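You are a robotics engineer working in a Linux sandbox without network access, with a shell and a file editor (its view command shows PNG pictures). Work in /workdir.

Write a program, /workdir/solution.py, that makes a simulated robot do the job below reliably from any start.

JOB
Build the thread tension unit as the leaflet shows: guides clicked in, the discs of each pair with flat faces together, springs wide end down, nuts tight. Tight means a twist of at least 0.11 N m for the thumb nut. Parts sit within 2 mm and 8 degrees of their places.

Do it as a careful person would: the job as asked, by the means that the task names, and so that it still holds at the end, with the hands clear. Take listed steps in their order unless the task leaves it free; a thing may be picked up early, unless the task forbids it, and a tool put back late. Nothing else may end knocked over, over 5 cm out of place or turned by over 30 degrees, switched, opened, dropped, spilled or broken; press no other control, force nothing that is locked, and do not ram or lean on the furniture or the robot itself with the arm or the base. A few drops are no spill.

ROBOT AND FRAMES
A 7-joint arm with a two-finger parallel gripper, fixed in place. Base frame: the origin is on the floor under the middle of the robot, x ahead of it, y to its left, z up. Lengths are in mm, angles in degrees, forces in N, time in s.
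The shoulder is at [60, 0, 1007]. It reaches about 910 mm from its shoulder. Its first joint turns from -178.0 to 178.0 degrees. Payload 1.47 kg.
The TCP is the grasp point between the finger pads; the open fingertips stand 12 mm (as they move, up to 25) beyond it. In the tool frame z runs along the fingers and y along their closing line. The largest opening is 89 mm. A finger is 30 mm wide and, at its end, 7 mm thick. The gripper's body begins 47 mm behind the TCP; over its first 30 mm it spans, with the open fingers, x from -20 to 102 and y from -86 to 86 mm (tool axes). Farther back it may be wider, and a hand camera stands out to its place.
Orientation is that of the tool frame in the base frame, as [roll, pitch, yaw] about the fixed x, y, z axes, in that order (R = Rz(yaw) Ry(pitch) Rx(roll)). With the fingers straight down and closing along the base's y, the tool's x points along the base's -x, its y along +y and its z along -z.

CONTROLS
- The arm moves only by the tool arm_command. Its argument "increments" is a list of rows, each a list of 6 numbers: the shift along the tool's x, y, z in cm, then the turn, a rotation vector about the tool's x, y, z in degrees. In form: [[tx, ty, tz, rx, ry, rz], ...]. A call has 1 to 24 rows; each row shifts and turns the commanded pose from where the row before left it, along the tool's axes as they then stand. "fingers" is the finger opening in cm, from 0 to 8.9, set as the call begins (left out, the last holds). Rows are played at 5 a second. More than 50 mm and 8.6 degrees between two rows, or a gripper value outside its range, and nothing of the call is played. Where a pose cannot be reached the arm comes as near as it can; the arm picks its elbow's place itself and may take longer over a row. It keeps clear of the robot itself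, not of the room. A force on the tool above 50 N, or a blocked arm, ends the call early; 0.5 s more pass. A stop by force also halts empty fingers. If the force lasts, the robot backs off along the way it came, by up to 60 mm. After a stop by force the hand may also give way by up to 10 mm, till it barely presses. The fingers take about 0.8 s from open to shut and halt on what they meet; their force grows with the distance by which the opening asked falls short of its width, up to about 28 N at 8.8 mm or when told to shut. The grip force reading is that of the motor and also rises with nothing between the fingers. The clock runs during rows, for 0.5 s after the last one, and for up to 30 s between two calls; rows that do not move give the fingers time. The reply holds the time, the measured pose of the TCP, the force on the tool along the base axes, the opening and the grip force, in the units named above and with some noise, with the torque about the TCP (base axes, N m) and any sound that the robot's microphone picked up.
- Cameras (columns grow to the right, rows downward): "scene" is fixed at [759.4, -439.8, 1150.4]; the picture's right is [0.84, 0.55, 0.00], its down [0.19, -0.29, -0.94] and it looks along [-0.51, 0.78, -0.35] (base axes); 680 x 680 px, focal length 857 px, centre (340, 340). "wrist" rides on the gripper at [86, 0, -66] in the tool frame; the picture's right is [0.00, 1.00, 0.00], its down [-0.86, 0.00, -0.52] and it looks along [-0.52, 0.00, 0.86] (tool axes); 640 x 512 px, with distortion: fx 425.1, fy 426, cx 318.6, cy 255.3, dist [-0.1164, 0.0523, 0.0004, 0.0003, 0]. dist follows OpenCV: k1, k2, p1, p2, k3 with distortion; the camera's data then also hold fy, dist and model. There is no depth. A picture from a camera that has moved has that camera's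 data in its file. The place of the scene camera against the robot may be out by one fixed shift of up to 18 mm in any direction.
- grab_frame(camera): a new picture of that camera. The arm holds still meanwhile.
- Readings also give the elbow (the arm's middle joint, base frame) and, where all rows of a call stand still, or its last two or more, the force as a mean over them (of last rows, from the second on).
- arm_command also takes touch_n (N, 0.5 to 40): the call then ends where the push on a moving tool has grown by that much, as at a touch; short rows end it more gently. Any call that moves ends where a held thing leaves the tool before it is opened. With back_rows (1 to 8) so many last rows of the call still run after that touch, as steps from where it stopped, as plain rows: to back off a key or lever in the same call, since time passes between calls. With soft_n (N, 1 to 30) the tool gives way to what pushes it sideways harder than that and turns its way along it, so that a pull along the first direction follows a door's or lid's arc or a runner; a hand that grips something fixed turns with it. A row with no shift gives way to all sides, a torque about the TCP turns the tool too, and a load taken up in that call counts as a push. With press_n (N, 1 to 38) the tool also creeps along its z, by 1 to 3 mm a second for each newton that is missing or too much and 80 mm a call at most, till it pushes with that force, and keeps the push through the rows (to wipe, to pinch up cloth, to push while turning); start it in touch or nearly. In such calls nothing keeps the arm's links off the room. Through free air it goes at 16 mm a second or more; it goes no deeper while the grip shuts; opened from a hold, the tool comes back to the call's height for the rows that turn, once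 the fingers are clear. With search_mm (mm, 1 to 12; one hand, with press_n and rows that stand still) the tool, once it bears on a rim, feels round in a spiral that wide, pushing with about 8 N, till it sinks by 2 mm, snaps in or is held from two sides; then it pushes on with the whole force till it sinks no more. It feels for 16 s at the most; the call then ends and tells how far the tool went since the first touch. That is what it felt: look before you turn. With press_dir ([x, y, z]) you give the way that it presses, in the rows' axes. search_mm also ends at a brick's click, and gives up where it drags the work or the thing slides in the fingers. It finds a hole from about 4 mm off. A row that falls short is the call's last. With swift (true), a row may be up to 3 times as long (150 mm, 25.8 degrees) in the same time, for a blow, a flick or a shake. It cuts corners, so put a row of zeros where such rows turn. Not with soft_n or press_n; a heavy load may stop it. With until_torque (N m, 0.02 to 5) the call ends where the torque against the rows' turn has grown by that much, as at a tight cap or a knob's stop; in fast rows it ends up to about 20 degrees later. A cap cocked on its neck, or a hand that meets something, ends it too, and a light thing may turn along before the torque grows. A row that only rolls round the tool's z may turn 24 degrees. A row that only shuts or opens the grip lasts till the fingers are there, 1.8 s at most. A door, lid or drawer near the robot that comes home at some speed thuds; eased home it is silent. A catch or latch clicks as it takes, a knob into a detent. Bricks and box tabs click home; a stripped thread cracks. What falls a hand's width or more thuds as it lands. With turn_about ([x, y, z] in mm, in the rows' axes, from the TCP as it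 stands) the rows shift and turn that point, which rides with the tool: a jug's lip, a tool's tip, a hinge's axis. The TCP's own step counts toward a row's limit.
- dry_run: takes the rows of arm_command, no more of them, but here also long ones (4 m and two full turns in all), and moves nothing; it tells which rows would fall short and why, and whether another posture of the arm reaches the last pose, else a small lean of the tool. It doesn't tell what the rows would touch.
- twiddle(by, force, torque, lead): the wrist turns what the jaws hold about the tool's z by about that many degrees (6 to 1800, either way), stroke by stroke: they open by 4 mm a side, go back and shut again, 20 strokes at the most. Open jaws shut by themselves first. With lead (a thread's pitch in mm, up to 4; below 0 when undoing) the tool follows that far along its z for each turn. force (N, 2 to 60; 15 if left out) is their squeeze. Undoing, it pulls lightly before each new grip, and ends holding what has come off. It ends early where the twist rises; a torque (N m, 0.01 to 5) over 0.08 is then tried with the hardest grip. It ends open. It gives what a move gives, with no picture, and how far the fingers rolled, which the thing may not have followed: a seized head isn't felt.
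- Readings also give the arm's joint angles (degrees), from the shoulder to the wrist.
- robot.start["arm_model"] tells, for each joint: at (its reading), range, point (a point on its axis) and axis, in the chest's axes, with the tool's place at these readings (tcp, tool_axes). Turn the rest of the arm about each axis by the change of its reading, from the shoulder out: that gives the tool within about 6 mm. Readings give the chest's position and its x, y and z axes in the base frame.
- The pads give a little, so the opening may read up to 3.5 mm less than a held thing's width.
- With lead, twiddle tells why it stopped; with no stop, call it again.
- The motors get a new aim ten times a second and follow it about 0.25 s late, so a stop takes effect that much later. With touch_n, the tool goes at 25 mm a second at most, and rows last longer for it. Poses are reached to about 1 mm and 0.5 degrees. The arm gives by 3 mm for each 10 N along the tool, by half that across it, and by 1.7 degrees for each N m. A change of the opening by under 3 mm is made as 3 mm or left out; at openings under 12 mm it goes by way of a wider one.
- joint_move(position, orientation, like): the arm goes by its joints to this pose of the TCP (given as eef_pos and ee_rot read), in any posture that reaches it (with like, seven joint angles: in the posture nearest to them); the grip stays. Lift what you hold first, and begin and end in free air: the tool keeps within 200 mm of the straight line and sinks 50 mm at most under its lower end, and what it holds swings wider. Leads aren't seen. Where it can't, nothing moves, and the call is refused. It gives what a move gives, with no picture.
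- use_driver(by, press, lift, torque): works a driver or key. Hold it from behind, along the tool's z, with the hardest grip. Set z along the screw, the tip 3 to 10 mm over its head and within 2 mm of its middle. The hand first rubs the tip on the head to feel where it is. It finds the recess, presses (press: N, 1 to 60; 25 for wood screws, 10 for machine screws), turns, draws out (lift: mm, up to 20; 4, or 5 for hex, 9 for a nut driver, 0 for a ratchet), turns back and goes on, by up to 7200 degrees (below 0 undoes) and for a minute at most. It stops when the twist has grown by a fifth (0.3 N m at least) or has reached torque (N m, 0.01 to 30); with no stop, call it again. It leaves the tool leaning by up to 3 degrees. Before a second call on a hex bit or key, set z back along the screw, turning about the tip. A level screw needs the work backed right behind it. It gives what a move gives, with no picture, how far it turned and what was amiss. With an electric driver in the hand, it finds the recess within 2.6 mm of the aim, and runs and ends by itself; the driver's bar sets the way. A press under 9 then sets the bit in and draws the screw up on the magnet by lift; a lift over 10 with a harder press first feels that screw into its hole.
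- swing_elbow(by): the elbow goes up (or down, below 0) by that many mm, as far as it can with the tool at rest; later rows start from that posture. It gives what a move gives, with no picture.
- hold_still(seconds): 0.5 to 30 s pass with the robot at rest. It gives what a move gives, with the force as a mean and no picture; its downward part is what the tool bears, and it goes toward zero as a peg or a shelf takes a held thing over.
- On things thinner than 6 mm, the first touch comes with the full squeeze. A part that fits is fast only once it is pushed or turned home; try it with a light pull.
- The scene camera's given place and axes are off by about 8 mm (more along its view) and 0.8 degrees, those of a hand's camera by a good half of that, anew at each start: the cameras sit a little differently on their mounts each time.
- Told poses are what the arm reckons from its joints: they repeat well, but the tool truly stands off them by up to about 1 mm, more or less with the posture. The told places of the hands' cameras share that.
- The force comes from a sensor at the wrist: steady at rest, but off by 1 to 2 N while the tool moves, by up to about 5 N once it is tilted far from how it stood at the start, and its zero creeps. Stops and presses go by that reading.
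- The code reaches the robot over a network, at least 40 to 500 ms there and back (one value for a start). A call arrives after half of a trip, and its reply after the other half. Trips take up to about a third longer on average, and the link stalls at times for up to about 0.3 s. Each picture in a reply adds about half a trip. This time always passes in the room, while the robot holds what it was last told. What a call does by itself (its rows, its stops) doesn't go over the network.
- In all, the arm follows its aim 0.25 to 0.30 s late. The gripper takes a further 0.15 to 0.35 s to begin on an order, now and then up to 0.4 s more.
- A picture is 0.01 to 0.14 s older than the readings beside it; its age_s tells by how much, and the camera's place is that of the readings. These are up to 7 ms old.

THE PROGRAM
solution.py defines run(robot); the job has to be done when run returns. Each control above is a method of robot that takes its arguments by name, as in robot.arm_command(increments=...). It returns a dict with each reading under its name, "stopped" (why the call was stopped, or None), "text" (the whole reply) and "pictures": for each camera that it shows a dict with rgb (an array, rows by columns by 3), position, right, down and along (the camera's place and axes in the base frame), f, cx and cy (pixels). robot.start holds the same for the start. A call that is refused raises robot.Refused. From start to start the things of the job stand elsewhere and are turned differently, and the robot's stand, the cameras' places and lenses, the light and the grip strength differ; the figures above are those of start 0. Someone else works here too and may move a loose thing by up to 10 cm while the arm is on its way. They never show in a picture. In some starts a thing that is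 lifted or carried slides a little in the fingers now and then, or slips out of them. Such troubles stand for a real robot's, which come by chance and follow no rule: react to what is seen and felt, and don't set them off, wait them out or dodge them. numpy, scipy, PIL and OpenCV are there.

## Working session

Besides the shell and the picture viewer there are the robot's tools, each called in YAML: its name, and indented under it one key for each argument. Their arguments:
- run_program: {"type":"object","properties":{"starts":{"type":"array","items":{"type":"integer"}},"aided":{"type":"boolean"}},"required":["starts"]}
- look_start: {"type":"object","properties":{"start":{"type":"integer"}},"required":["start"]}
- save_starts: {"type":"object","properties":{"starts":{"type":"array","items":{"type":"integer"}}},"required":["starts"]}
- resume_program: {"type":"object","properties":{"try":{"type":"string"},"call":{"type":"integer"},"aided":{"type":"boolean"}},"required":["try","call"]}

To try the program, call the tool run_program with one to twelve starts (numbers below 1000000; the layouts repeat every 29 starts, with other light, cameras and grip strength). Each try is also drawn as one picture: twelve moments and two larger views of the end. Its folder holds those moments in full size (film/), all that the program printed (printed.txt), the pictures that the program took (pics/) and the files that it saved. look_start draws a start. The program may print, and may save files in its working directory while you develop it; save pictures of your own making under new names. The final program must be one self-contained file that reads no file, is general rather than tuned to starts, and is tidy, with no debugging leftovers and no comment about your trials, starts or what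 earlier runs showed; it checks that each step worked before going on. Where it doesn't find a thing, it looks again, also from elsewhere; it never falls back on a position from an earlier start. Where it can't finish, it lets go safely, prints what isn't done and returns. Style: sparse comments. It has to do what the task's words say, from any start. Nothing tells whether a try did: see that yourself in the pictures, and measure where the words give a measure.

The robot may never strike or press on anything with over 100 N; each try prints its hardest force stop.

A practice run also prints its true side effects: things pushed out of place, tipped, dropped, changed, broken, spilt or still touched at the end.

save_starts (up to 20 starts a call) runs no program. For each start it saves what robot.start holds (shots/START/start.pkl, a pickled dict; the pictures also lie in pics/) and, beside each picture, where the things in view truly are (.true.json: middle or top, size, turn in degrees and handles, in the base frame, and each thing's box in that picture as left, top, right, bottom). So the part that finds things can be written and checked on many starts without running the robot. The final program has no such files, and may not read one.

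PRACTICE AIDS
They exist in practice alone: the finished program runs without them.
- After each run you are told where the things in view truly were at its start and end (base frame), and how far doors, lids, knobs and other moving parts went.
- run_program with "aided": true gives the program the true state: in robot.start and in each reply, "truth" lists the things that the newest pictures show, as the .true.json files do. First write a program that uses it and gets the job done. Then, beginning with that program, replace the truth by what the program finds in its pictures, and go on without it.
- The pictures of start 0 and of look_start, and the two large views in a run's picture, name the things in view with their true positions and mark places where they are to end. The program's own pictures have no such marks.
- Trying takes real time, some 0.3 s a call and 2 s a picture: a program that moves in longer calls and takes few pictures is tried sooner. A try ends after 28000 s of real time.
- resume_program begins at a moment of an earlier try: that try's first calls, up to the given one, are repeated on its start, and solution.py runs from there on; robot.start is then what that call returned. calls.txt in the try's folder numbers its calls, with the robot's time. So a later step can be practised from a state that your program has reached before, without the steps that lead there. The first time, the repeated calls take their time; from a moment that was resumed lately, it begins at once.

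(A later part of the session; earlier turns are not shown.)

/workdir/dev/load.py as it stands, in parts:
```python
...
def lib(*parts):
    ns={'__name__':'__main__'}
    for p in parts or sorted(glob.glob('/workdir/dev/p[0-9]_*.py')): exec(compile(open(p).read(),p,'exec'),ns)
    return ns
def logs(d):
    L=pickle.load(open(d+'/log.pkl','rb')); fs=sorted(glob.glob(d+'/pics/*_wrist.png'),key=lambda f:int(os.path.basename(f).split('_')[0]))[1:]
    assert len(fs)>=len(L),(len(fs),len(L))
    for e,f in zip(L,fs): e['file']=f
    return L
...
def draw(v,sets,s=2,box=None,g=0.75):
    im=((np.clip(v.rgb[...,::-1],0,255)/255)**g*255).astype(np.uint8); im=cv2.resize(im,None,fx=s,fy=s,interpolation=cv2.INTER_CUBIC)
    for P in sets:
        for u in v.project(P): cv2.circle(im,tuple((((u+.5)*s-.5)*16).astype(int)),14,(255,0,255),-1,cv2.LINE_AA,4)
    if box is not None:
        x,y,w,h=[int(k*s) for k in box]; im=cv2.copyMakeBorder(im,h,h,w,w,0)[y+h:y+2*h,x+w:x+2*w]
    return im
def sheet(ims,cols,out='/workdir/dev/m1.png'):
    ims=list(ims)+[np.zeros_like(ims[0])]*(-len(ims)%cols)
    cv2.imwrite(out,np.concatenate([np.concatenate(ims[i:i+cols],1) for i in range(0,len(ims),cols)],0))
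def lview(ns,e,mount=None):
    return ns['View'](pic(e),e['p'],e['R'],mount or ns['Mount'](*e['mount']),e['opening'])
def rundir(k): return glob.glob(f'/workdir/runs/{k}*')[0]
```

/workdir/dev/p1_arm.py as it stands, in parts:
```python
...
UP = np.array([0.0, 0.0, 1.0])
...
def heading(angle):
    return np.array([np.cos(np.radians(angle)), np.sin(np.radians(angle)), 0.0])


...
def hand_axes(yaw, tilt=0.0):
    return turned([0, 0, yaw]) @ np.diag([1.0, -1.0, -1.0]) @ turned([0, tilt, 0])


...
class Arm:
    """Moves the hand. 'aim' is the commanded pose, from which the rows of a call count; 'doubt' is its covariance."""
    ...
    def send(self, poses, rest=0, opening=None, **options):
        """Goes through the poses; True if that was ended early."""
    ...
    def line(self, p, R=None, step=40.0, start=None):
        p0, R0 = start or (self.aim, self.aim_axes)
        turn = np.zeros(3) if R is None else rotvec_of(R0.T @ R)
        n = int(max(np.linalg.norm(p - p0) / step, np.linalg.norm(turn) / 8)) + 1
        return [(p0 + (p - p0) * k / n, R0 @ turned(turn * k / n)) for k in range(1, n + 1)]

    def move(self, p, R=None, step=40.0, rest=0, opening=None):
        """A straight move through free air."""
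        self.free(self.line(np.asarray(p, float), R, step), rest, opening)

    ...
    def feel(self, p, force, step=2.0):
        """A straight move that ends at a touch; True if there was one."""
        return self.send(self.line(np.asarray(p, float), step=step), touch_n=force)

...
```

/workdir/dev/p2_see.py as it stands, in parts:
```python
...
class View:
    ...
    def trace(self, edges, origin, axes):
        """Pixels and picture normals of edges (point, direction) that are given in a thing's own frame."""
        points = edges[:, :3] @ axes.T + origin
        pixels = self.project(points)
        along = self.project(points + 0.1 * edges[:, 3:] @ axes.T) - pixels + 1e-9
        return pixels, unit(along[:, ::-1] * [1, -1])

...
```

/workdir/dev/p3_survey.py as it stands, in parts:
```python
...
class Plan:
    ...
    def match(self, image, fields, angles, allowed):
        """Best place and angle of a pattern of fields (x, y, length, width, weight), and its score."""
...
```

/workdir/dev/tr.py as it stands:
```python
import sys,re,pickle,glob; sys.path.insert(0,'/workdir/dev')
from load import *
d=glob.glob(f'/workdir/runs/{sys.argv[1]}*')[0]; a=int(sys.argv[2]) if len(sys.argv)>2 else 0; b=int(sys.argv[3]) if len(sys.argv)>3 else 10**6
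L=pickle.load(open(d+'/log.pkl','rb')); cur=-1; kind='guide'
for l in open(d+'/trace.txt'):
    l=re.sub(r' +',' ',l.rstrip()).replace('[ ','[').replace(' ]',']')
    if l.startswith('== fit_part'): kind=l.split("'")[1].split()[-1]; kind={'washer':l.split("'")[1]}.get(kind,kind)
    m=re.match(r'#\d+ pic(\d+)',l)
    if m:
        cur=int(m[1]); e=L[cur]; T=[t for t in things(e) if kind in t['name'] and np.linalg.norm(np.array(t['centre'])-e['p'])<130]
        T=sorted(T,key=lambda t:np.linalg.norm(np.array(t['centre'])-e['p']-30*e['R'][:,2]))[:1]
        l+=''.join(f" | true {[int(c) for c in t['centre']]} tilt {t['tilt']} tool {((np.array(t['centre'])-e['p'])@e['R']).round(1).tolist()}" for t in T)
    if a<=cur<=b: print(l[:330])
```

run_program:
  starts: [1,2,3,4,5,8]
  aided: true

```text
start 1: the program ran to its end; ended at 862 s after 389 calls; force stops 0; side effects: none; picture: runs/015_start1/film.png
truly, at the start (base frame, mm): tension block middle [422.0, 112.0, 780.0], turned -50.0 degrees; felt washer middle [85.0, 587.0, 763.0], turned 166.0 degrees; tension disc middle [123.0, 515.0, 760.0], turned 166.0 degrees; tension disc middle [17.0, 542.0, 763.0], turned 166.0 degrees; brass collar middle [138.0, 574.0, 763.0], turned 166.0 degrees; cone spring middle [177.0, 502.0, 768.0], turned 166.0 degrees; stop washer middle [31.0, 600.0, 763.0], turned 166.0 degrees; felt washer middle [426.0, 234.0, 763.0], turned 138.0 degrees; tension disc middle [425.0, 315.0, 760.0], turned 138.0 degrees; tension disc middle [507.0, 242.0, 763.0], turned 138.0 degrees; brass collar middle [385.0, 270.0, 763.0], turned 138.0 degrees; cone spring middle [467.0, 197.0, 768.0], turned 138.0 degrees; stop washer middle [509.0, 161.0, 763.0], turned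 138.0 degrees; thumb nut middle [70.0, 529.0, 768.0], turned 166.0 degrees; thread guide middle [308.0, 473.0, 747.0], turned 134.0 degrees; thumb nut middle [466.0, 278.0, 768.0], turned 138.0 degrees
truly, at the end (base frame, mm): tension block middle [422.0, 112.0, 780.0], turned -50.0 degrees; tension disc middle [403.0, 137.0, 780.0], turned 41.0 degrees; tension disc middle [403.0, 138.0, 785.0], turned 41.0 degrees; brass collar middle [403.0, 137.0, 787.0], turned 100.0 degrees; cone spring middle [403.0, 137.0, 797.0], turned 101.0 degrees; stop washer middle [403.0, 138.0, 806.0], turned 100.0 degrees; tension disc middle [443.0, 90.0, 780.0], turned 40.0 degrees; tension disc middle [443.0, 90.0, 785.0], turned 99.0 degrees; brass collar middle [443.0, 90.0, 787.0], turned 100.0 degrees; cone spring middle [442.0, 90.0, 797.0], turned 97.0 degrees; stop washer middle [443.0, 90.0, 806.0], turned 98.0 degrees; thumb nut middle [403.0, 137.0, 815.0], turned 97.0 degrees; thread guide middle [467.0, 62.0, 781.0], turned 32.0 degrees; thumb nut middle [443.0, 90.0, 815.0], turned -54.0 degrees; thread guide middle [379.0, 166.0, 781.0], turned 30.0 degrees; peg board middle [467.0, 238.0, 754.0], turned -42.0 degrees

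start 2: the program ran to its end; ended at 937 s after 458 calls; force stops 0; side effects: none; picture: runs/015_start2/film.png
truly, at the start (base frame, mm): tension block middle [521.0, -41.0, 780.0], turned 88.0 degrees; felt washer middle [568.0, 227.0, 763.0], turned 76.0 degrees; tension disc middle [496.0, 189.0, 760.0], turned 76.0 degrees; tension disc middle [523.0, 295.0, 763.0], turned 76.0 degrees; brass collar middle [554.0, 174.0, 763.0], turned 76.0 degrees; cone spring middle [483.0, 135.0, 768.0], turned 76.0 degrees; stop washer middle [581.0, 280.0, 763.0], turned 76.0 degrees; felt washer middle [374.0, -262.0, 763.0], turned 96.0 degrees; tension disc middle [429.0, -201.0, 760.0], turned 96.0 degrees; tension disc middle [439.0, -311.0, 763.0], turned 96.0 degrees; brass collar middle [369.0, -207.0, 763.0], turned 96.0 degrees; cone spring middle [380.0, -317.0, 768.0], turned 96.0 degrees; stop washer middle [385.0, -371.0, 763.0], turned 96.0 degrees; thumb nut middle [510.0, 242.0, 768.0], turned 76.0 degrees; thread guide middle [398.0, 125.0, 747.0], turned 7.0 degrees; thumb nut middle [434.0, -256.0, 768.0], turned 96.0 degrees
truly, at the end (base frame, mm): tension block middle [521.0, -41.0, 780.0], turned 88.0 degrees; tension disc middle [518.0, -72.0, 780.0], turned -2.0 degrees; tension disc middle [517.0, -71.0, 785.0], turned -33.0 degrees; brass collar middle [518.0, -72.0, 787.0], turned 53.0 degrees; cone spring middle [517.0, -72.0, 797.0], turned 57.0 degrees; stop washer middle [518.0, -72.0, 806.0], turned 57.0 degrees; tension disc middle [521.0, -10.0, 780.0], turned 177.0 degrees; tension disc middle [521.0, -10.0, 785.0], turned -178.0 degrees; brass collar middle [520.0, -10.0, 787.0], turned 118.0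 degrees; cone spring middle [520.0, -9.0, 797.0], turned -152.0 degrees; stop washer middle [520.0, -10.0, 806.0], turned -173.0 degrees; thumb nut middle [518.0, -72.0, 815.0], turned 23.0 degrees; thread guide middle [522.0, 27.0, 781.0], turned 66.0 degrees; thumb nut middle [520.0, -10.0, 815.0], turned 142.0 degrees; thread guide middle [516.0, -109.0, 781.0], turned -44.0 degrees; tension unit leaflet middle [726.0, -26.0, 885.0], turned -89.0 degrees

start 3: the program ran to its end; ended at 234 s after 160 calls; force stops 0; side effects: tu guide1 is still touched; picture: runs/015_start3/film.png
truly, at the start (base frame, mm): tension block middle [365.0, 261.0, 780.0], turned 86.0 degrees; felt washer middle [259.0, 503.0, 763.0], turned 136.0 degrees; tension disc middle [258.0, 421.0, 760.0], turned 136.0 degrees; tension disc middle [178.0, 497.0, 763.0], turned 136.0 degrees; brass collar middle [299.0, 465.0, 763.0], turned 136.0 degrees; cone spring middle [298.0, 383.0, 768.0], turned 136.0 degrees; stop washer middle [220.0, 541.0, 763.0], turned 136.0 degrees; felt washer middle [471.0, 68.0, 763.0], turned 149.0 degrees; tension disc middle [456.0, 147.0, 760.0], turned 149.0 degrees; tension disc middle [550.0, 90.0, 763.0], turned 149.0 degrees; brass collar middle [424.0, 96.0, 763.0], turned 149.0 degrees; cone spring middle [518.0, 39.0, 768.0], turned 149.0 degrees; stop washer middle [565.0, 10.0, 763.0], turned 149.0 degrees; thumb nut middle [218.0, 459.0, 768.0], turned 136.0 degrees; thread guide middle [177.0, 412.0, 747.0], turned -101.0 degrees; thumb nut middle [503.0, 119.0, 768.0], turned 149.0 degrees
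truly, at the end (base frame, mm): tension block middle [365.0, 261.0, 780.0], turned 86.0 degrees; felt washer middle [259.0, 503.0, 763.0], turned 136.0 degrees; tension disc middle [258.0, 421.0, 760.0], turned 136.0 degrees; tension disc middle [178.0, 497.0, 763.0], turned 136.0 degrees; brass collar middle [299.0, 465.0, 763.0], turned 136.0 degrees; cone spring middle [298.0, 383.0, 768.0], turned 136.0 degrees; stop washer middle [220.0, 541.0, 763.0], turned 136.0 degrees; felt washer middle [471.0, 68.0, 763.0], turned 149.0 degrees; tension disc middle [456.0, 147.0, 760.0], turned 149.0 degrees; tension disc middle [550.0, 90.0, 763.0], turned 149.0 degrees; brass collar middle [424.0, 96.0, 763.0], turned 149.0 degrees; cone spring middle [518.0, 39.0, 768.0], turned 149.0 degrees; stop washer middle [565.0, 10.0, 763.0], turned 149.0 degrees; thumb nut middle [218.0, 459.0, 768.0], turned 136.0 degrees; thread guide middle [367.0, 329.0, 781.0], turned 6.0 degrees; thumb nut middle [503.0, 119.0, 768.0], turned 149.0 degrees
Not done: the part does not go in

start 4: the program ran to its end; ended at 975 s after 516 calls; force stops 0; side effects: none; picture: runs/015_start4/film.png
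truly, at the start (base frame, mm): tension block middle [506.0, 78.0, 780.0], turned 154.0 degrees; felt washer middle [556.0, 330.0, 763.0], turned 76.0 degrees; tension disc middle [484.0, 291.0, 760.0], turned 76.0 degrees; tension disc middle [510.0, 398.0, 763.0], turned 76.0 degrees; brass collar middle [542.0, 277.0, 763.0], turned 76.0 degrees; cone spring middle [471.0, 238.0, 768.0], turned 76.0 degrees; stop washer middle [569.0, 384.0, 763.0], turned 76.0 degrees; felt washer middle [425.0, -157.0, 763.0], turned 88.0 degrees; tension disc middle [486.0, -104.0, 760.0], turned 88.0 degrees; tension disc middle [483.0, -214.0, 763.0], turned 88.0 degrees; brass collar middle [426.0, -102.0, 763.0], turned 88.0 degrees; cone spring middle [423.0, -212.0, 768.0], turned 88.0 degrees; stop washer middle [422.0, -267.0, 763.0], turned 88.0 degrees; thumb nut middle [497.0, 344.0, 768.0], turned 76.0 degrees; thread guide middle [378.0, 425.0, 747.0], turned -147.0 degrees; thumb nut middle [485.0, -159.0, 768.0], turned 88.0 degrees
truly, at the end (base frame, mm): tension block middle [506.0, 78.0, 780.0], turned 154.0 degrees; tension disc middle [533.0, 63.0, 780.0], turned 5.0 degrees; tension disc middle [533.0, 63.0, 785.0], turned 34.0 degrees; brass collar middle [533.0, 63.0, 787.0], turned 63.0 degrees; cone spring middle [533.0, 64.0, 797.0], turned 63.0 degrees; stop washer middle [533.0, 63.0, 806.0], turned 65.0 degrees; tension disc middle [477.0, 90.0, 780.0], turned 65.0 degrees; tension disc middle [477.0, 90.0, 785.0], turned 124.0 degrees; brass collar middle [477.0, 90.0, 787.0], turned 64.0 degrees; cone spring middle [477.0, 90.0, 797.0], turned 64.0 degrees; stop washer middle [477.0, 90.0, 806.0], turned 64.0 degrees; thumb nut middle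 [533.0, 63.0, 815.0], turned 29.0 degrees; thread guide middle [566.0, 47.0, 781.0], turned 135.0 degrees; thumb nut middle [477.0, 90.0, 815.0], turned 121.0 degrees; thread guide middle [444.0, 106.0, 781.0], turned 180.0 degrees; tension unit leaflet middle [716.0, 130.0, 885.0], turned -94.0 degrees

start 5: the program ran to its end; ended at 172 s after 110 calls; force stops 0; side effects: tu guide1 is still touched; picture: runs/015_start5/film.png
truly, at the start (base frame, mm): tension block middle [352.0, 366.0, 780.0], turned -166.0 degrees; felt washer middle [177.0, 535.0, 763.0], turned 122.0 degrees; tension disc middle [154.0, 456.0, 760.0], turned 122.0 degrees; tension disc middle [97.0, 550.0, 763.0], turned 122.0 degrees; brass collar middle [206.0, 488.0, 763.0], turned 122.0 degrees; cone spring middle [183.0, 410.0, 768.0], turned 122.0 degrees; stop washer middle [148.0, 582.0, 763.0], turned 122.0 degrees; felt washer middle [423.0, 201.0, 763.0], turned 135.0 degrees; tension disc middle [427.0, 283.0, 760.0], turned 135.0 degrees; tension disc middle [505.0, 204.0, 763.0], turned 135.0 degrees; brass collar middle [385.0, 240.0, 763.0], turned 135.0 degrees; cone spring middle [462.0, 162.0, 768.0], turned 135.0 degrees; stop washer middle [500.0, 123.0, 763.0], turned 135.0 degrees; thumb nut middle [126.0, 503.0, 768.0], turned 122.0 degrees; thread guide middle [287.0, 249.0, 747.0], turned 17.0 degrees; thumb nut middle [466.0, 243.0, 768.0], turned 135.0 degrees
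truly, at the end (base frame, mm): tension block middle [352.0, 366.0, 780.0], turned -166.0 degrees; felt washer middle [177.0, 535.0, 763.0], turned 122.0 degrees; tension disc middle [154.0, 456.0, 760.0], turned 122.0 degrees; tension disc middle [97.0, 550.0, 763.0], turned 122.0 degrees; brass collar middle [206.0, 488.0, 763.0], turned 122.0 degrees; cone spring middle [183.0, 410.0, 768.0], turned 122.0 degrees; stop washer middle [148.0, 582.0, 763.0], turned 122.0 degrees; felt washer middle [423.0, 201.0, 763.0], turned 135.0 degrees; tension disc middle [427.0, 283.0, 760.0], turned 135.0 degrees; tension disc middle [505.0, 204.0, 763.0], turned 135.0 degrees; brass collar middle [385.0, 240.0, 763.0], turned 135.0 degrees; cone spring middle [462.0, 162.0, 768.0], turned 135.0 degrees; stop washer middle [500.0, 123.0, 763.0], turned 135.0 degrees; thumb nut middle [126.0, 503.0, 768.0], turned 122.0 degrees; thread guide middle [287.0, 249.0, 747.0], turned 17.0 degrees; thumb nut middle [466.0, 243.0, 768.0], turned 135.0 degrees
Not done: the part does not go in

start 8: the program ran to its end; ended at 877 s after 449 calls; force stops 0; side effects: none; picture: runs/015_start8/film.png
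truly, at the start (base frame, mm): tension block middle [437.0, 33.0, 780.0], turned 64.0 degrees; felt washer middle [464.0, 315.0, 763.0], turned 115.0 degrees; tension disc middle [433.0, 240.0, 760.0], turned 115.0 degrees; tension disc middle [387.0, 340.0, 763.0], turned 115.0 degrees; brass collar middle [488.0, 266.0, 763.0], turned 115.0 degrees; cone spring middle [457.0, 190.0, 768.0], turned 115.0 degrees; stop washer middle [441.0, 365.0, 763.0], turned 115.0 degrees; felt washer middle [464.0, -162.0, 763.0], turned 87.0 degrees; tension disc middle [527.0, -111.0, 760.0], turned 87.0 degrees; tension disc middle [521.0, -221.0, 763.0], turned 87.0 degrees; brass collar middle [467.0, -108.0, 763.0], turned 87.0 degrees; cone spring middle [461.0, -217.0, 768.0], turned 87.0 degrees; stop washer middle [458.0, -272.0, 763.0], turned 87.0 degrees; thumb nut middle [410.0, 290.0, 768.0], turned 115.0 degrees; thread guide middle [517.0, 287.0, 751.0], turned 51.0 degrees; thumb nut middle [524.0, -166.0, 768.0], turned 87.0 degrees
truly, at the end (base frame, mm): tension block middle [436.0, 33.0, 780.0], turned 64.0 degrees; tension disc middle [448.0, 62.0, 780.0], turned 160.0 degrees; tension disc middle [448.0, 62.0, 785.0], turned 99.0 degrees; brass collar middle [448.0, 62.0, 787.0], turned 94.0 degrees; cone spring middle [448.0, 62.0, 797.0], turned 94.0 degrees; stop washer middle [448.0, 62.0, 806.0], turned 94.0 degrees; tension disc middle [421.0, 6.0, 780.0], turned 154.0 degrees; tension disc middle [421.0, 7.0, 785.0], turned 154.0 degrees; brass collar middle [421.0, 6.0, 787.0], turned 137.0 degrees; cone spring middle [421.0, 6.0, 797.0], turned 94.0 degrees; thumb nut middle [448.0, 62.0, 815.0], turned 91.0 degrees; thread guide middle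 [405.0, -27.0, 781.0], turned -62.0 degrees; thumb nut middle [421.0, 6.0, 815.0], turned 113.0 degrees; thread guide middle [464.0, 95.0, 781.0], turned 10.0 degrees; peg board middle [493.0, -191.0, 754.0], turned -93.0 degrees; tension unit leaflet middle [719.0, 20.0, 885.0], turned -90.0 degrees
```

```bash
cd /workdir; python dev/tr.py 015_start5 9 | cut -c1-230; echo; python dev/tr.py 015_start3 16 | cut -c1-230 | head -60
```

```text
#33 pic9 _look2<calibrate [299.5 360.3 870.5] [-158. -0.] w 88.9 t 48
#36 pic10 _look2<calibrate [348.1 372.4 874.6] [152. 25.] w 88.9 t 52
 fit calibrate [353.03 364.39 193.92 2.84 3. -4.84 0.02 0.36 -0.55 0.7] 0.9 1972
 fit refit [166.31 495.73 301.91] 0.84 1040
 fit refit [464.19 202.57 134.35] 0.83 1079
== fit_guide [1] call 36
#39 pic11 _look2<look_at [460.1 276.9 816.2] [34. 25.] w 88.9 t 59
 fit recognise [491.74 290.8 52.54 -0.29] 0.85 154
#43 pic12 _look2<pick_loose [494.2 294. 796.1] [-127. -0.] w 25.6 t 67
 fit pick_loose [491.47 290.01 52.78 -0.] 0.88 144
 #45 arm {'touch_n': 4} [494.0, 293.4, 766.4] F [-0.5, 0.1, 0.2] w 25.6
 held grip guide [3.98 19.19 90.1]
 #53 arm {'touch_n': 3} [269.2, 605.3, 766.6] F [-0.2, 0.0, -0.1] w 14.0
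#60 pic13 _look2<look_at [253.8 570.8 816.4] [71. 25.] w 88.9 t 95
 fit recognise [271.84 608.54 251.18 0.66] 0.83 161
 joint_move
#67 pic14 _look2<pick_loose [265.6 588.8 798.7] [71. 50.] w 25.9 t 106
 fit pick_loose [271.93 608.66 251.08 0.] 0.75 154
 #69 arm {'touch_n': 4} [265.7, 589.1, 768.4] F [-0.3, -0.7, 0.2] w 25.9
 held grip guide [-3.09 29.56 40.1]
#73 pic15 _look2<fit_guide [265.6 588.9 803.5] [71. 50.] w 13.7 t 114
 fit measure_held [-0.09 0.36] 0.73 97
#76 pic16 _look2<fit_guide [287.1 370. 837.7] [90. -40.] w 13.7 t 119
 fit refit [352.83 364.94 193.92] 0.92 144
 fit measure_held [0.03 1.74] 0.58 91
 #78 arm {'touch_n': 4} [286.7, 369.8, 807.8] F [0.0, 0.2, 0.3] w 13.7 TOUCH
 #81 arm {'touch_n': 4} [287.2, 371.8, 808.3] F [-0.2, 0.3, 0.2] w 13.7 TOUCH
 #86 arm {'touch_n': 4} [287.3, 368.9, 807.4] F [-0.4, 0.6, -0.4] w 13.7 TOUCH
 #89 arm {'touch_n': 4} [285.8, 371.5, 808.4] F [-0.4, 0.1, 0.3] w 13.7 TOUCH
 #94 arm {'touch_n': 4} [287.5, 369.7, 807.4] F [-0.5, 0.2, -0.3] w 13.7 TOUCH
 #97 arm {'touch_n': 4} [287.9, 371.2, 808.3] F [-0.3, 0.3, 0.0] w 13.7 TOUCH
 #102 arm {'touch_n': 4} [286.2, 369.9, 807.6] F [0.0, 0.3, 0.0] w 13.7 TOUCH
 #105 arm {'touch_n': 4} [286.6, 374.0, 808.3] F [-0.4, 0.6, -0.1] w 13.7 TOUCH
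 #108 arm {'touch_n': 4} [286.7, 366.9, 808.4] F [-0.5, 0.3, 0.2] w 13.7 TOUCH
 TROUBLE in lower_onto the part does not go in
 TROUBLE in fit_guide the part does not go in

#74 pic16 _look2<fit_guide [389.2 330.1 838.1] [-0. -40.] w 14.0 t 110 | true [367, 330, 817] tilt 0 tool [-3.5, 0.2, 30.4]
 fit refit [362.31 261.53 86.09] 0.88 179
 fit measure_held [-0.02 1.1] 0.66 102
 #76 arm {'touch_n': 4} [388.9, 329.7, 805.2] F [2.0, -1.8, 1.3] w 14.0
 lowered [388.85 329.37 808.15] 2.9
 #82 arm {} [367.3, 329.4, 852.9] F [0.4, -0.19, 0.34] w 0.0
#83 pic17 _look2<click [367.3 329.4 852.9] [41. 0.] w 0.0 t 122 | true [368, 329, 782] tilt 0 tool [0.3, 0.8, 70.9]
 fit seated [0.46] 0.23 84
 #85 arm {'touch_n': 3} [366.9, 329.8, 818.9] F [0.2, -0.4, 0.7] w 0.0 TOUCH
 #86 arm {'press_n': 15} [366.7, 330.3, 817.5] F [-2.86, -5.78, 14.17] w 0.0 {'heard': 'snap'}
#88 pic18 _look2<click [366.8 329.9 846.5] [41. 0.] w 0.0 t 130 | true [367, 329, 781] tilt 0 tool [-0.4, 0.8, 65.5]
 fit seated [-0.19] 0.42 79
== fit_guide [-1] call 88
#92 pic19 _look2<look_at [564.6 8.7 825.5] [0. 25.] w 88.8 t 135
#95 pic20 _look2<look_at [505.5 -87.2 825.] [-12. 25.] w 88.8 t 138
 fit recognise [546.15 -97.52 134.98 0.18] 0.29 160
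 fit recognise [532.5 -94.61 42.5 24.34] 0.24 140
 fit recognise [608.82 3.38 178.89 -0.51] 0.89 151
#99 pic21 _look2<pick_loose [617.7 3.3 796.] [-1. 0.] w 25.9 t 142
 fit pick_loose [609.19 3.77 179.1 -0.] 0.91 142
 #101 arm {'touch_n': 4} [618.2, 3.5, 766.2] F [0.2, -0.2, -0.1] w 25.9
 held grip guide [-9.11 19.3 90.]
 #108 arm {'touch_n': 3} [109.1, 424.2, 767.1] F [0.1, -0.5, 0.2] w 13.5
 #114 arm {} [96.8, 378.2, 826.3] F [-0.93, -0.9, 0.51] w 88.8
#115 pic22 _look2<look_at [96.8 378.2 826.3] [83. 25.] w 88.8 t 167
 fit recognise [108.23 414.49 263.49 0.71] 0.91 160
#119 pic23 _look2<pick_loose [105.9 394.6 798.3] [83. 50.] w 25.7 t 171
 fit pick_loose [108.09 414.74 263.61 -0.] 0.8 152
 #121 arm {'touch_n': 4} [106.0, 394.8, 768.4] F [-1.8, -1.6, 1.9] w 25.7
 held grip guide [-3.43 29.2 40.]
#125 pic24 _look2<fit_guide [105.9 394.4 803.7] [83. 50.] w 13.5 t 179
 fit measure_held [0.15 0.86] 0.78 95
#128 pic25 _look2<fit_guide [377.9 198.9 837.4] [15. -40.] w 13.5 t 184
 fit refit [362.52 261.26 85.77] 0.89 126
 fit measure_held [0.27 0.96] 0.76 88
 #132 arm {'touch_n': 4} [378.4, 198.9, 807.3] F [2.2, -2.0, 0.9] w 13.5 TOUCH
 #135 arm {'touch_n': 4} [379.2, 199.5, 807.3] F [1.4, -1.7, 0.9] w 13.5 TOUCH
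 #138 arm {'touch_n': 4} [376.2, 198.3, 808.3] F [2.2, -1.9, 1.0] w 13.5 TOUCH
 #141 arm {'touch_n': 4} [379.0, 200.2, 807.9] F [2.2, -2.0, 1.5] w 13.5 TOUCH
 #144 arm {'touch_n': 4} [377.6, 197.6, 808.1] F [2.2, -1.6, 1.2] w 13.5 TOUCH
 #149 arm {'touch_n': 4} [379.6, 198.2, 808.1] F [2.0, -1.1, 1.0] w 13.5 TOUCH
 #152 arm {'touch_n': 4} [376.6, 200.0, 808.2] F [2.1, -2.0, 1.2] w 13.5 TOUCH
 #155 arm {'touch_n': 4} [381.4, 199.3, 808.4] F [2.3, -1.9, 1.2] w 13.5 TOUCH
 #158 arm {'touch_n': 4} [375.1, 198.1, 808.1] F [2.8, -1.8, 1.0] w 13.5 TOUCH
 TROUBLE in lower_onto the part does not go in
 TROUBLE in fit_guide the part does not go in
```

```bash
cd /workdir; cat > dev/x_wig.py <<'E'

Chain = lambda start: None
np.set_printoptions(precision=1, suppress=True, linewidth=200)
def run(robot):
    arm = Arm(robot, None)
    R = hand_axes(90, -40.1); c = np.array([286.6, 368.9, 808.35])
    def go(off):
        spot = c + [off[0], off[1], 0]
        arm.move(spot + 6 * UP, R); arm.move(spot + 2.5 * UP, R, rest=3)
        return spot
    def rel(): return (arm.p - c) * [1, 1, -1]
    for mode in ('hard', 'wig'):
        for off in ((0, 0), (0.9, 0), (0, 0.9), (-0.9, 0), (0, -0.9), (1.1, 1.1), (-1.1, -1.1)):
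            spot = go(off); out = [rel()[:2]]
            t = arm.feel(spot - 2.8 * UP, 4, step=0.8); out += [rel()]
            if t and mode == 'hard':
                t = arm.send(arm.line(np.r_[arm.aim[:2], c[2] - 2.9], step=0.5), rest=2); out += [rel(), arm.force, t]
            elif t:
                centre = np.r_[arm.aim[:2], arm.p[2] - 1.4]
                for r in (0.9, 1.6):
                    t = arm.send([(centre + r * heading(a), R) for a in range(0, 451, 45)] + [(centre, R)], rest=2)
                    out += [rel(), arm.force, t]
                    if rel()[2] > 1.6: break
            print(mode, off, *out)
            arm.move(np.r_[arm.aim[:2], c[2] + 5], step=2)
E
cat dev/p1_arm.py dev/x_wig.py > solution.py
```

```text
(no output)
```

resume_program:
  try: "015_start5"
  call: 76

```text
start 5: the program ran to its end; ended at 240 s after 66 calls; force stops 0; side effects: tu guide1 is still touched; picture: runs/016_start5/film.png
truly, at the start (base frame, mm): tension block middle [352.0, 366.0, 780.0], turned -166.0 degrees; felt washer middle [177.0, 535.0, 763.0], turned 122.0 degrees; tension disc middle [154.0, 456.0, 760.0], turned 122.0 degrees; tension disc middle [97.0, 550.0, 763.0], turned 122.0 degrees; brass collar middle [206.0, 488.0, 763.0], turned 122.0 degrees; cone spring middle [183.0, 410.0, 768.0], turned 122.0 degrees; stop washer middle [148.0, 582.0, 763.0], turned 122.0 degrees; felt washer middle [423.0, 201.0, 763.0], turned 135.0 degrees; tension disc middle [427.0, 283.0, 760.0], turned 135.0 degrees; tension disc middle [505.0, 204.0, 763.0], turned 135.0 degrees; brass collar middle [385.0, 240.0, 763.0], turned 135.0 degrees; cone spring middle [462.0, 162.0, 768.0], turned 135.0 degrees; stop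 washer middle [500.0, 123.0, 763.0], turned 135.0 degrees; thumb nut middle [126.0, 503.0, 768.0], turned 122.0 degrees; thread guide middle [287.0, 249.0, 747.0], turned 17.0 degrees; thumb nut middle [466.0, 243.0, 768.0], turned 135.0 degrees
truly, at the end (base frame, mm): tension block middle [352.0, 366.0, 780.0], turned -166.0 degrees; tension disc middle [154.0, 456.0, 760.0], turned 122.0 degrees; tension disc middle [97.0, 550.0, 763.0], turned 122.0 degrees; brass collar middle [206.0, 488.0, 763.0], turned 122.0 degrees; cone spring middle [183.0, 410.0, 768.0], turned 122.0 degrees; felt washer middle [423.0, 201.0, 763.0], turned 135.0 degrees; tension disc middle [427.0, 283.0, 760.0], turned 135.0 degrees; tension disc middle [505.0, 204.0, 763.0], turned 135.0 degrees; brass collar middle [385.0, 240.0, 763.0], turned 135.0 degrees; cone spring middle [462.0, 162.0, 768.0], turned 135.0 degrees; stop washer middle [500.0, 123.0, 763.0], turned 135.0 degrees; thumb nut middle [126.0, 503.0, 768.0], turned 122.0 degrees; thread guide middle [287.0, 249.0, 747.0], turned 17.0 degrees; thumb nut middle [466.0, 243.0, 768.0], turned 135.0 degrees; thread guide middle [284.0, 347.0, 793.0], turned 75.0 degrees; peg board middle [166.0, 496.0, 754.0], turned -58.0 degrees
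hard (0, 0) [-0.1 -0.4] [0.2 0.2 3. ]
hard (0.9, 0) [0.9 0.5] [0.5 0.3 2.6]
hard (0, 0.9) [0.2 1.1] [0.1 0.7 2.9]
hard (-0.9, 0) [-0.6 -0.5] [-0.1 -0.1  0.8] [-0.2  0.   0.8] [2.1 0.5 4.7] False
hard (0, -0.9) [-0.5 -1.2] [ 0.6 -0.7  0.5] [ 0.3 -0.5  0.8] [-1.1  1.4  4.2] False
hard (1.1, 1.1) [1.2 0.5] [0.7 0.6 0.6] [0.8 0.8 0.6] [-1.1 -0.8  5.1] False
hard (-1.1, -1.1) [-1.2 -0.8] [-1.4 -0.7  0.1] [-1.2 -0.7  0.2] [-1.8 -1.2  7.7] False
wig (0, 0) [ 0.1 -0.1] [ 0.1 -0.2  3. ]
wig (0.9, 0) [0.9 0. ] [0.5 0.  1. ] [ 0.6 -0.2  2. ] [-1.3  0.7 -0.3] False
wig (0, 0.9) [-0.3  0.5] [0.  0.2 3.1]
wig (-0.9, 0) [-1.  -0.4] [-1.2 -0.2  0.1] [0.  0.2 1.9] [ 2.5  1.  -0.3] False
wig (0, -0.9) [ 0.1 -1. ] [ 0.1 -0.6  3.1]
wig (1.1, 1.1) [0.8 1.1] [1.  0.7 0.5] [0.6 0.3 1.4] [-1.6 -1.6  4.3] False [0.6 0.1 3. ] [-1.6 -1.7 -1.1] False
wig (-1.1, -1.1) [-0.5 -1.5] [-0.2 -0.4  0.6] [-0.1  0.   1. ] [2.4 1.4 2.5] False [-0.3 -0.5  2.6] [ 2.4  1.2 -0.3] False
```

```bash
cd /workdir
cat > dev/an.py <<'E'
import sys,re,pickle,glob; sys.path.insert(0,'/workdir/dev')
from load import *
for d in sorted(glob.glob(f'/workdir/runs/{sys.argv[1]}*')):
    print('#####',d.split('/')[-1]); step=''; pic=''; out=[]; touches=0
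    for l in open(d+'/trace.txt'):
        l=re.sub(r' +',' ',l.rstrip()).replace('[ ','[').replace(' ]',']').strip()
        if l.startswith('=='): step=re.sub(r"[\[\]',]|fit_part |call ",'',l[3:]); continue
        m=re.match(r'#\d+ (pic\d+)',l)
        if m: pic=m[1]; continue
        m=re.match(r'fit (\w+) \[(.*)\] ([\d.]+) (\d+)',l); say=None
        if m:
            x=np.array(m[2].split(),float); s=float(m[3])
            if m[1]=='measure_held' and (abs(x[0])>0.9 or abs(x[1])>3 or s<0.45): say=l
            if m[1]=='seated' and (abs(x[0])>1.6 or s<0.4): say=l
            if m[1] in('refit','calibrate','pick_loose','recognise') and s<0.62: say=l
        elif 'lowered' in l:
            if touches: say=f'probes {touches+1}'
            touches=0
        elif "'touch_n': 8" in l and 'TOUCH' in l: touches+=1
        elif 'TROUBLE' in l or 'Error' in l or 'limit' in l or 'left' in l or 'heard' in l and 'snap' not in l or 'NOTE' in l: say=l[:220]
        if say: print(' ',step,'|',pic,say)
E
python dev/an.py 015 | grep -v "^  fit_guide.*seated"
```

```text
##### 015_start1
  cone spring 1 263 | pic55 fit refit [466.76 237.85 138.49] 0.59 345
  cone spring -1 285 | pic60 fit measure_held [-1.35 -5.] 0.71 49
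  cone spring -1 285 | pic61 fit measure_held [-1.05 2.77] 0.63 49
##### 015_start2
  brass collar -1 304 | pic58 fit seated [-1.72] 0.75 69
  cone spring 1 331 | pic62 fit seated [-2.45] 0.51 69
  cone spring -1 353 | pic64 fit measure_held [-0.3 -4.5] 0.65 51
  stop washer 1 375 | pic69 fit measure_held [-1.5 0.93] 0.69 39
##### 015_start3
  fit_guide -1 88 | pic20 fit recognise [546.15 -97.52 134.98 0.18] 0.29 160
  fit_guide -1 88 | pic20 fit recognise [532.5 -94.61 42.5 24.34] 0.24 140
  fit_guide -1 88 | pic25 TROUBLE in lower_onto the part does not go in
  fit_guide -1 88 | pic25 TROUBLE in fit_guide the part does not go in
##### 015_start4
  fit_guide 1 36 | pic16 fit recognise [358.91 326.87 164.44 -3.96] 0.45 166
  fit_guide 1 36 | pic16 fit recognise [357.44 328.22 348.29 -19.83] 0.44 166
  fit_guide 1 36 | pic17 TROUBLE in lay_out the fingers cannot get down to the guide
  fit_guide 1 36 | pic17 TROUBLE in fit_guide the fingers cannot get down to the guide
  fit_guide 1 93 | pic19 TROUBLE in lay_out the fingers cannot get down to the guide
  fit_guide 1 93 | pic19 TROUBLE in fit_guide the fingers cannot get down to the guide
  upper disc -1 318 | pic57 fit refit [519.83 311.01 256.55] 0.56 316
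  upper disc -1 318 | pic60 fit seated [-1.83] 0.64 58
  brass collar 1 341 | pic64 fit seated [-0.74] 0.39 69
  brass collar -1 366 | pic65 fit refit [519.8 310. 256.37] 0.55 241
  thumb nut -1 494 | pic89 fit refit [519.65 310.87 256.67] 0.57 218
##### 015_start5
  fit_guide 1 36 | pic16 TROUBLE in lower_onto the part does not go in
  fit_guide 1 36 | pic16 TROUBLE in fit_guide the part does not go in
##### 015_start8
  fit_guide -1 67 | pic17 fit recognise [516.18 286.66 14.91 -1.75] 0.53 141
  lower disc 1 182 | pic38 fit seated [-1.08] 0.29 59
  cone spring 1 317 | pic61 fit measure_held [-0.59 -5.42] 0.73 49
  cone spring 1 317 | pic62 fit seated [-1.98] 0.51 69
  cone spring -1 339 | pic66 fit seated [-2.27] 0.54 69
  stop washer -1 378 | pic73 probes 3
```

```bash
cd /workdir; python dev/tr.py 015_start4 11 23 | cut -c1-200; python dev/tr.py 015_start8 17 21 | cut -c1-200; python - <<'E'
import sys; sys.path.insert(0,'dev')
from load import *
ns=lib()
L=logs(rundir('015_start4')); M=logs(rundir('015_start8'))
sheet([draw(lview(ns,e),[],1) for e in (L[16],L[17],L[19],M[17])],2)
E
```

```text
#39 pic11 _look2<look_at [544.6 -68.3 819.7] [-8. 25.] w 88.8 t 54
 fit recognise [577.14 -71.29 327.51 -0.53] 0.88 154
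#43 pic12 _look2<pick_loose [579.9 -73.6 795.6] [-33. -0.] w 26.0 t 58
 fit pick_loose [577.82 -71.59 327.52 -0.] 0.88 115
 #45 arm {'touch_n': 4} [580.5, -73.7, 765.7] F [-0.1, 0.5, -0.1] w 26.0
 held grip guide [-3.45 18.81 -89.9]
 joint_move
 #55 arm {'touch_n': 3} [368.4, 326.7, 766.0] F [-0.3, -0.4, 0.4] w 14.1
#62 pic13 _look2<look_at [340.2 302.5 819.4] [47. 25.] w 88.8 t 88
#65 pic14 _look2<look_at [361.4 399.6 820.5] [53. 25.] w 88.8 t 90 | true [378, 425, 747] tilt 90 tool [-3.6, -2.0, 79.4]
 fit recognise [377.63 425.5 32.85 -1.29] 0.88 154
#70 pic15 _look2<pick_loose [377.4 424.9 796.5] [-57. 0.] w 35.3 t 101 | true [378, 425, 747] tilt 90 tool [-0.1, -0.5, 49.5]
 fit pick_loose [377.78 425.95 32.75 -0.] 0.86 144
 #72 arm {'touch_n': 4} [377.9, 425.7, 766.4] F [-0.4, -0.5, 0.0] w 35.3
 held grip guide [-0.16 19.5 24.89]
 #79 arm {'touch_n': 3} [371.0, 332.1, 779.8] F [-0.4, -0.4, 0.8] w 23.9 TOUCH
 #85 arm {} [343.1, 303.1, 819.9] F [-0.49, 0.15, -0.38] w 88.8
#86 pic16 _look2<look_at [343.1 303.1 819.9] [47. 25.] w 88.8 t 123 | true [352, 330, 752] tilt 180 tool [-5.5, -11.9, 72.4]
 fit recognise [358.91 326.87 164.44 -3.96] 0.45 166
 fit recognise [357.44 328.22 348.29 -19.83] 0.44 166
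 fit recognise [370.33 331.67 267.01 -0.02] 0.91 161
#90 pic17 _look2<pick_loose [370.5 327.3 795.6] [87. 0.] w 25.6 t 128 | true [352, 330, 752] tilt 180 tool [1.7, -18.5, 43.7]
 fit pick_loose [370.86 331.7 267.12 -0.] 0.93 144
 #92 arm {'touch_n': 4} [374.6, 329.1, 777.1] F [0.0, -0.9, 3.2] w 26.5 TOUCH
 TROUBLE in lay_out the fingers cannot get down to the guide
 TROUBLE in fit_guide the fingers cannot get down to the guide
== fit_guide [1] call 93
 #97 arm {} [342.7, 303.7, 819.6] F [-0.07, 0.01, -0.04] w 88.8
#98 pic18 _look2<look_at [342.7 303.7 819.6] [47. 25.] w 88.8 t 137 | true [354, 318, 747] tilt 90 tool [-14.6, -1.6, 73.4]
 fit recognise [383.4 330.2 259.6 0.19] 0.88 161
#102 pic19 _look2<pick_loose [382.3 325.7 796.5] [79. 0.] w 26.0 t 141 | true [354, 318, 747] tilt 90 tool [-12.9, -26.2, 49.5]
 fit pick_loose [383.36 330.14 259.73 -0.] 0.92 144
 #104 arm {'touch_n': 4} [383.7, 326.0, 769.7] F [-0.1, 0.2, 0.2] w 26.0 TOUCH
 TROUBLE in lay_out the fingers cannot get down to the guide
 TROUBLE in fit_guide the fingers cannot get down to the guide
== fit_guide [1] call 105
 #109 arm {} [354.8, 302.5, 820.5] F [-0.15, -0.05, -0.25] w 88.4
#110 pic20 _look2<look_at [354.8 302.5 820.5] [45. 25.] w 88.4 t 150 | true [347, 318, 747] tilt 90 tool [-26.4, -16.4, 68.8]
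 fit recognise [383.17 330.28 259.43 0.05] 0.9 162
#114 pic21 _look2<pick_loose [382. 326.2 795.8] [79. 0.] w 26.0 t 154 | true [347, 318, 747] tilt 90 tool [-14.7, -32.9, 48.7]
 fit pick_loose [383.6 330.08 259.5 -0.] 0.9 144
 #116 arm {'touch_n': 4} [382.7, 326.3, 766.0] F [-0.1, 0.1, -0.1] w 26.0
 held grip guide [3.88 19.21 89.8]
 #123 arm {'touch_n': 3} [371.3, 326.8, 768.2] F [-0.3, -0.2, -0.2] w 13.7 TOUCH
 #129 arm {} [343.2, 303.2, 820.2] F [-0.22, -0.3, -0.21] w 88.4
#130 pic22 _look2<look_at [343.2 303.2 820.2] [47. 25.] w 88.4 t 173 | true [340, 333, 747] tilt 90 tool [-13.5, -22.9, 74.5]
 fit recognise [371.8 331.03 266.98 0.13] 0.89 162
#134 pic23 _look2<pick_loose [371.1 309.8 798.5] [87. 50.] w 26.5 t 177 | true [340, 333, 747] tilt 90 tool [-25.5, -32.4, 49.6]
 fit pick_loose [371.61 330.7 267.05 -0.] 0.84 154
 #136 arm {'touch_n': 4} [370.5, 310.2, 768.4] F [0.0, 0.1, 0.1] w 26.5
 held grip guide [-3.37 29.6 39.7]
#71 pic17 _look2<look_at [492. 266.9 830.1] [32. 25.] w 88.7 t 91 | true [517, 287, 751] tilt 116 tool [-4.4, -3.7, 85.2]
 fit recognise [516.18 286.66 14.91 -1.75] 0.53 141
 fit recognise [516.82 286.9 14.31 -26.05] 0.82 169
#75 pic18 _look2<pick_loose [530.2 290. 796.3] [14. 0.] w 26.0 t 95 | true [517, 287, 751] tilt 116 tool [-13.8, -0.3, 45.2]
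 fit pick_loose [517.33 286.93 14.36 -26.05] 0.79 150
 #77 arm {'touch_n': 4} [530.4, 290.3, 765.3] F [0.4, 0.2, 0.4] w 26.0
 held grip guide [-13.62 14.05 -116.15]
 #84 arm {'touch_n': 3} [542.8, -8.7, 766.5] F [0.3, -0.4, 0.1] w 13.6
 #90 arm {} [513.6, 0.1, 829.8] F [0.5, -0.38, 0.14] w 88.3
#91 pic19 _look2<look_at [513.6 0.1 829.8] [-0. 25.] w 88.3 t 119 | true [558, 0, 747] tilt 90 tool [4.9, 0.4, 93.8]
 fit recognise [557.54 0.17 218.31 -0.81] 0.84 160
#95 pic20 _look2<pick_loose [554.3 -2.1 795.9] [38. 0.] w 25.7 t 123 | true [558, 0, 747] tilt 90 tool [4.2, 0.5, 48.9]
 fit pick_loose [557.51 0.2 218.27 -0.] 0.88 144
 #97 arm {'touch_n': 4} [554.6, -1.9, 766.7] F [-0.1, -0.1, 0.4] w 25.7
 held grip guide [3.31 18.6 90.]
 #104 arm {'touch_n': 3} [549.9, -1.9, 766.7] F [0.3, 0.0, 0.2] w 13.6
 #110 arm {} [513.2, -0.4, 830.6] F [0.03, -0.38, 0.4] w 88.7
#111 pic21 _look2<look_at [513.2 -0.4 830.6] [-0. 25.] w 88.7 t 141 | true [553, -1, 747] tilt 90 tool [0.9, 0.4, 92.6]
 fit recognise [553.34 -0.83 218.71 -0.09] 0.86 160
```

View /workdir/dev/m1.png

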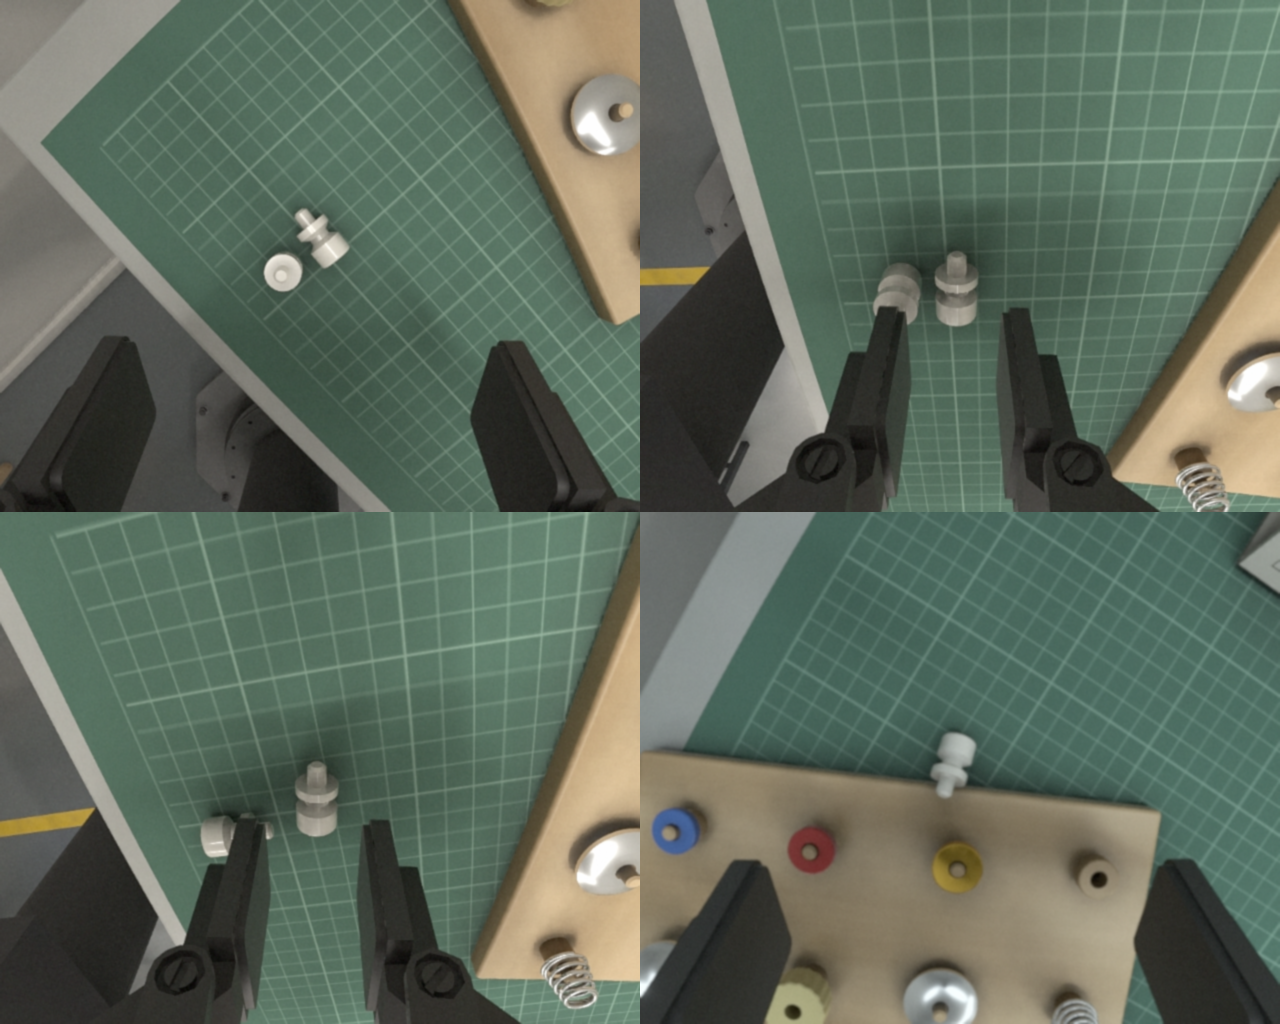

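```bash
cd /workdir; python - <<'E'
import sys; sys.path.insert(0,'dev')
from load import *
ns=lib()
L=logs(rundir('015_start4')); M=logs(rundir('015_start3'))
ims=[]
for e in (L[13],M[19],M[20]):
    v=lview(ns,e); ims.append(draw(v,[],1)); t=v.tone
    ims.append(cv2.cvtColor((255*ns['ramp'](ns['paleness'](t)*t[...,0],0,.6)).astype(np.uint8),cv2.COLOR_GRAY2BGR))
sheet([cv2.resize(i,None,fx=.6,fy=.6,interpolation=cv2.INTER_AREA) for i in ims[::2]+ims[1::2]],3)
E
```

```text
(no output)
```

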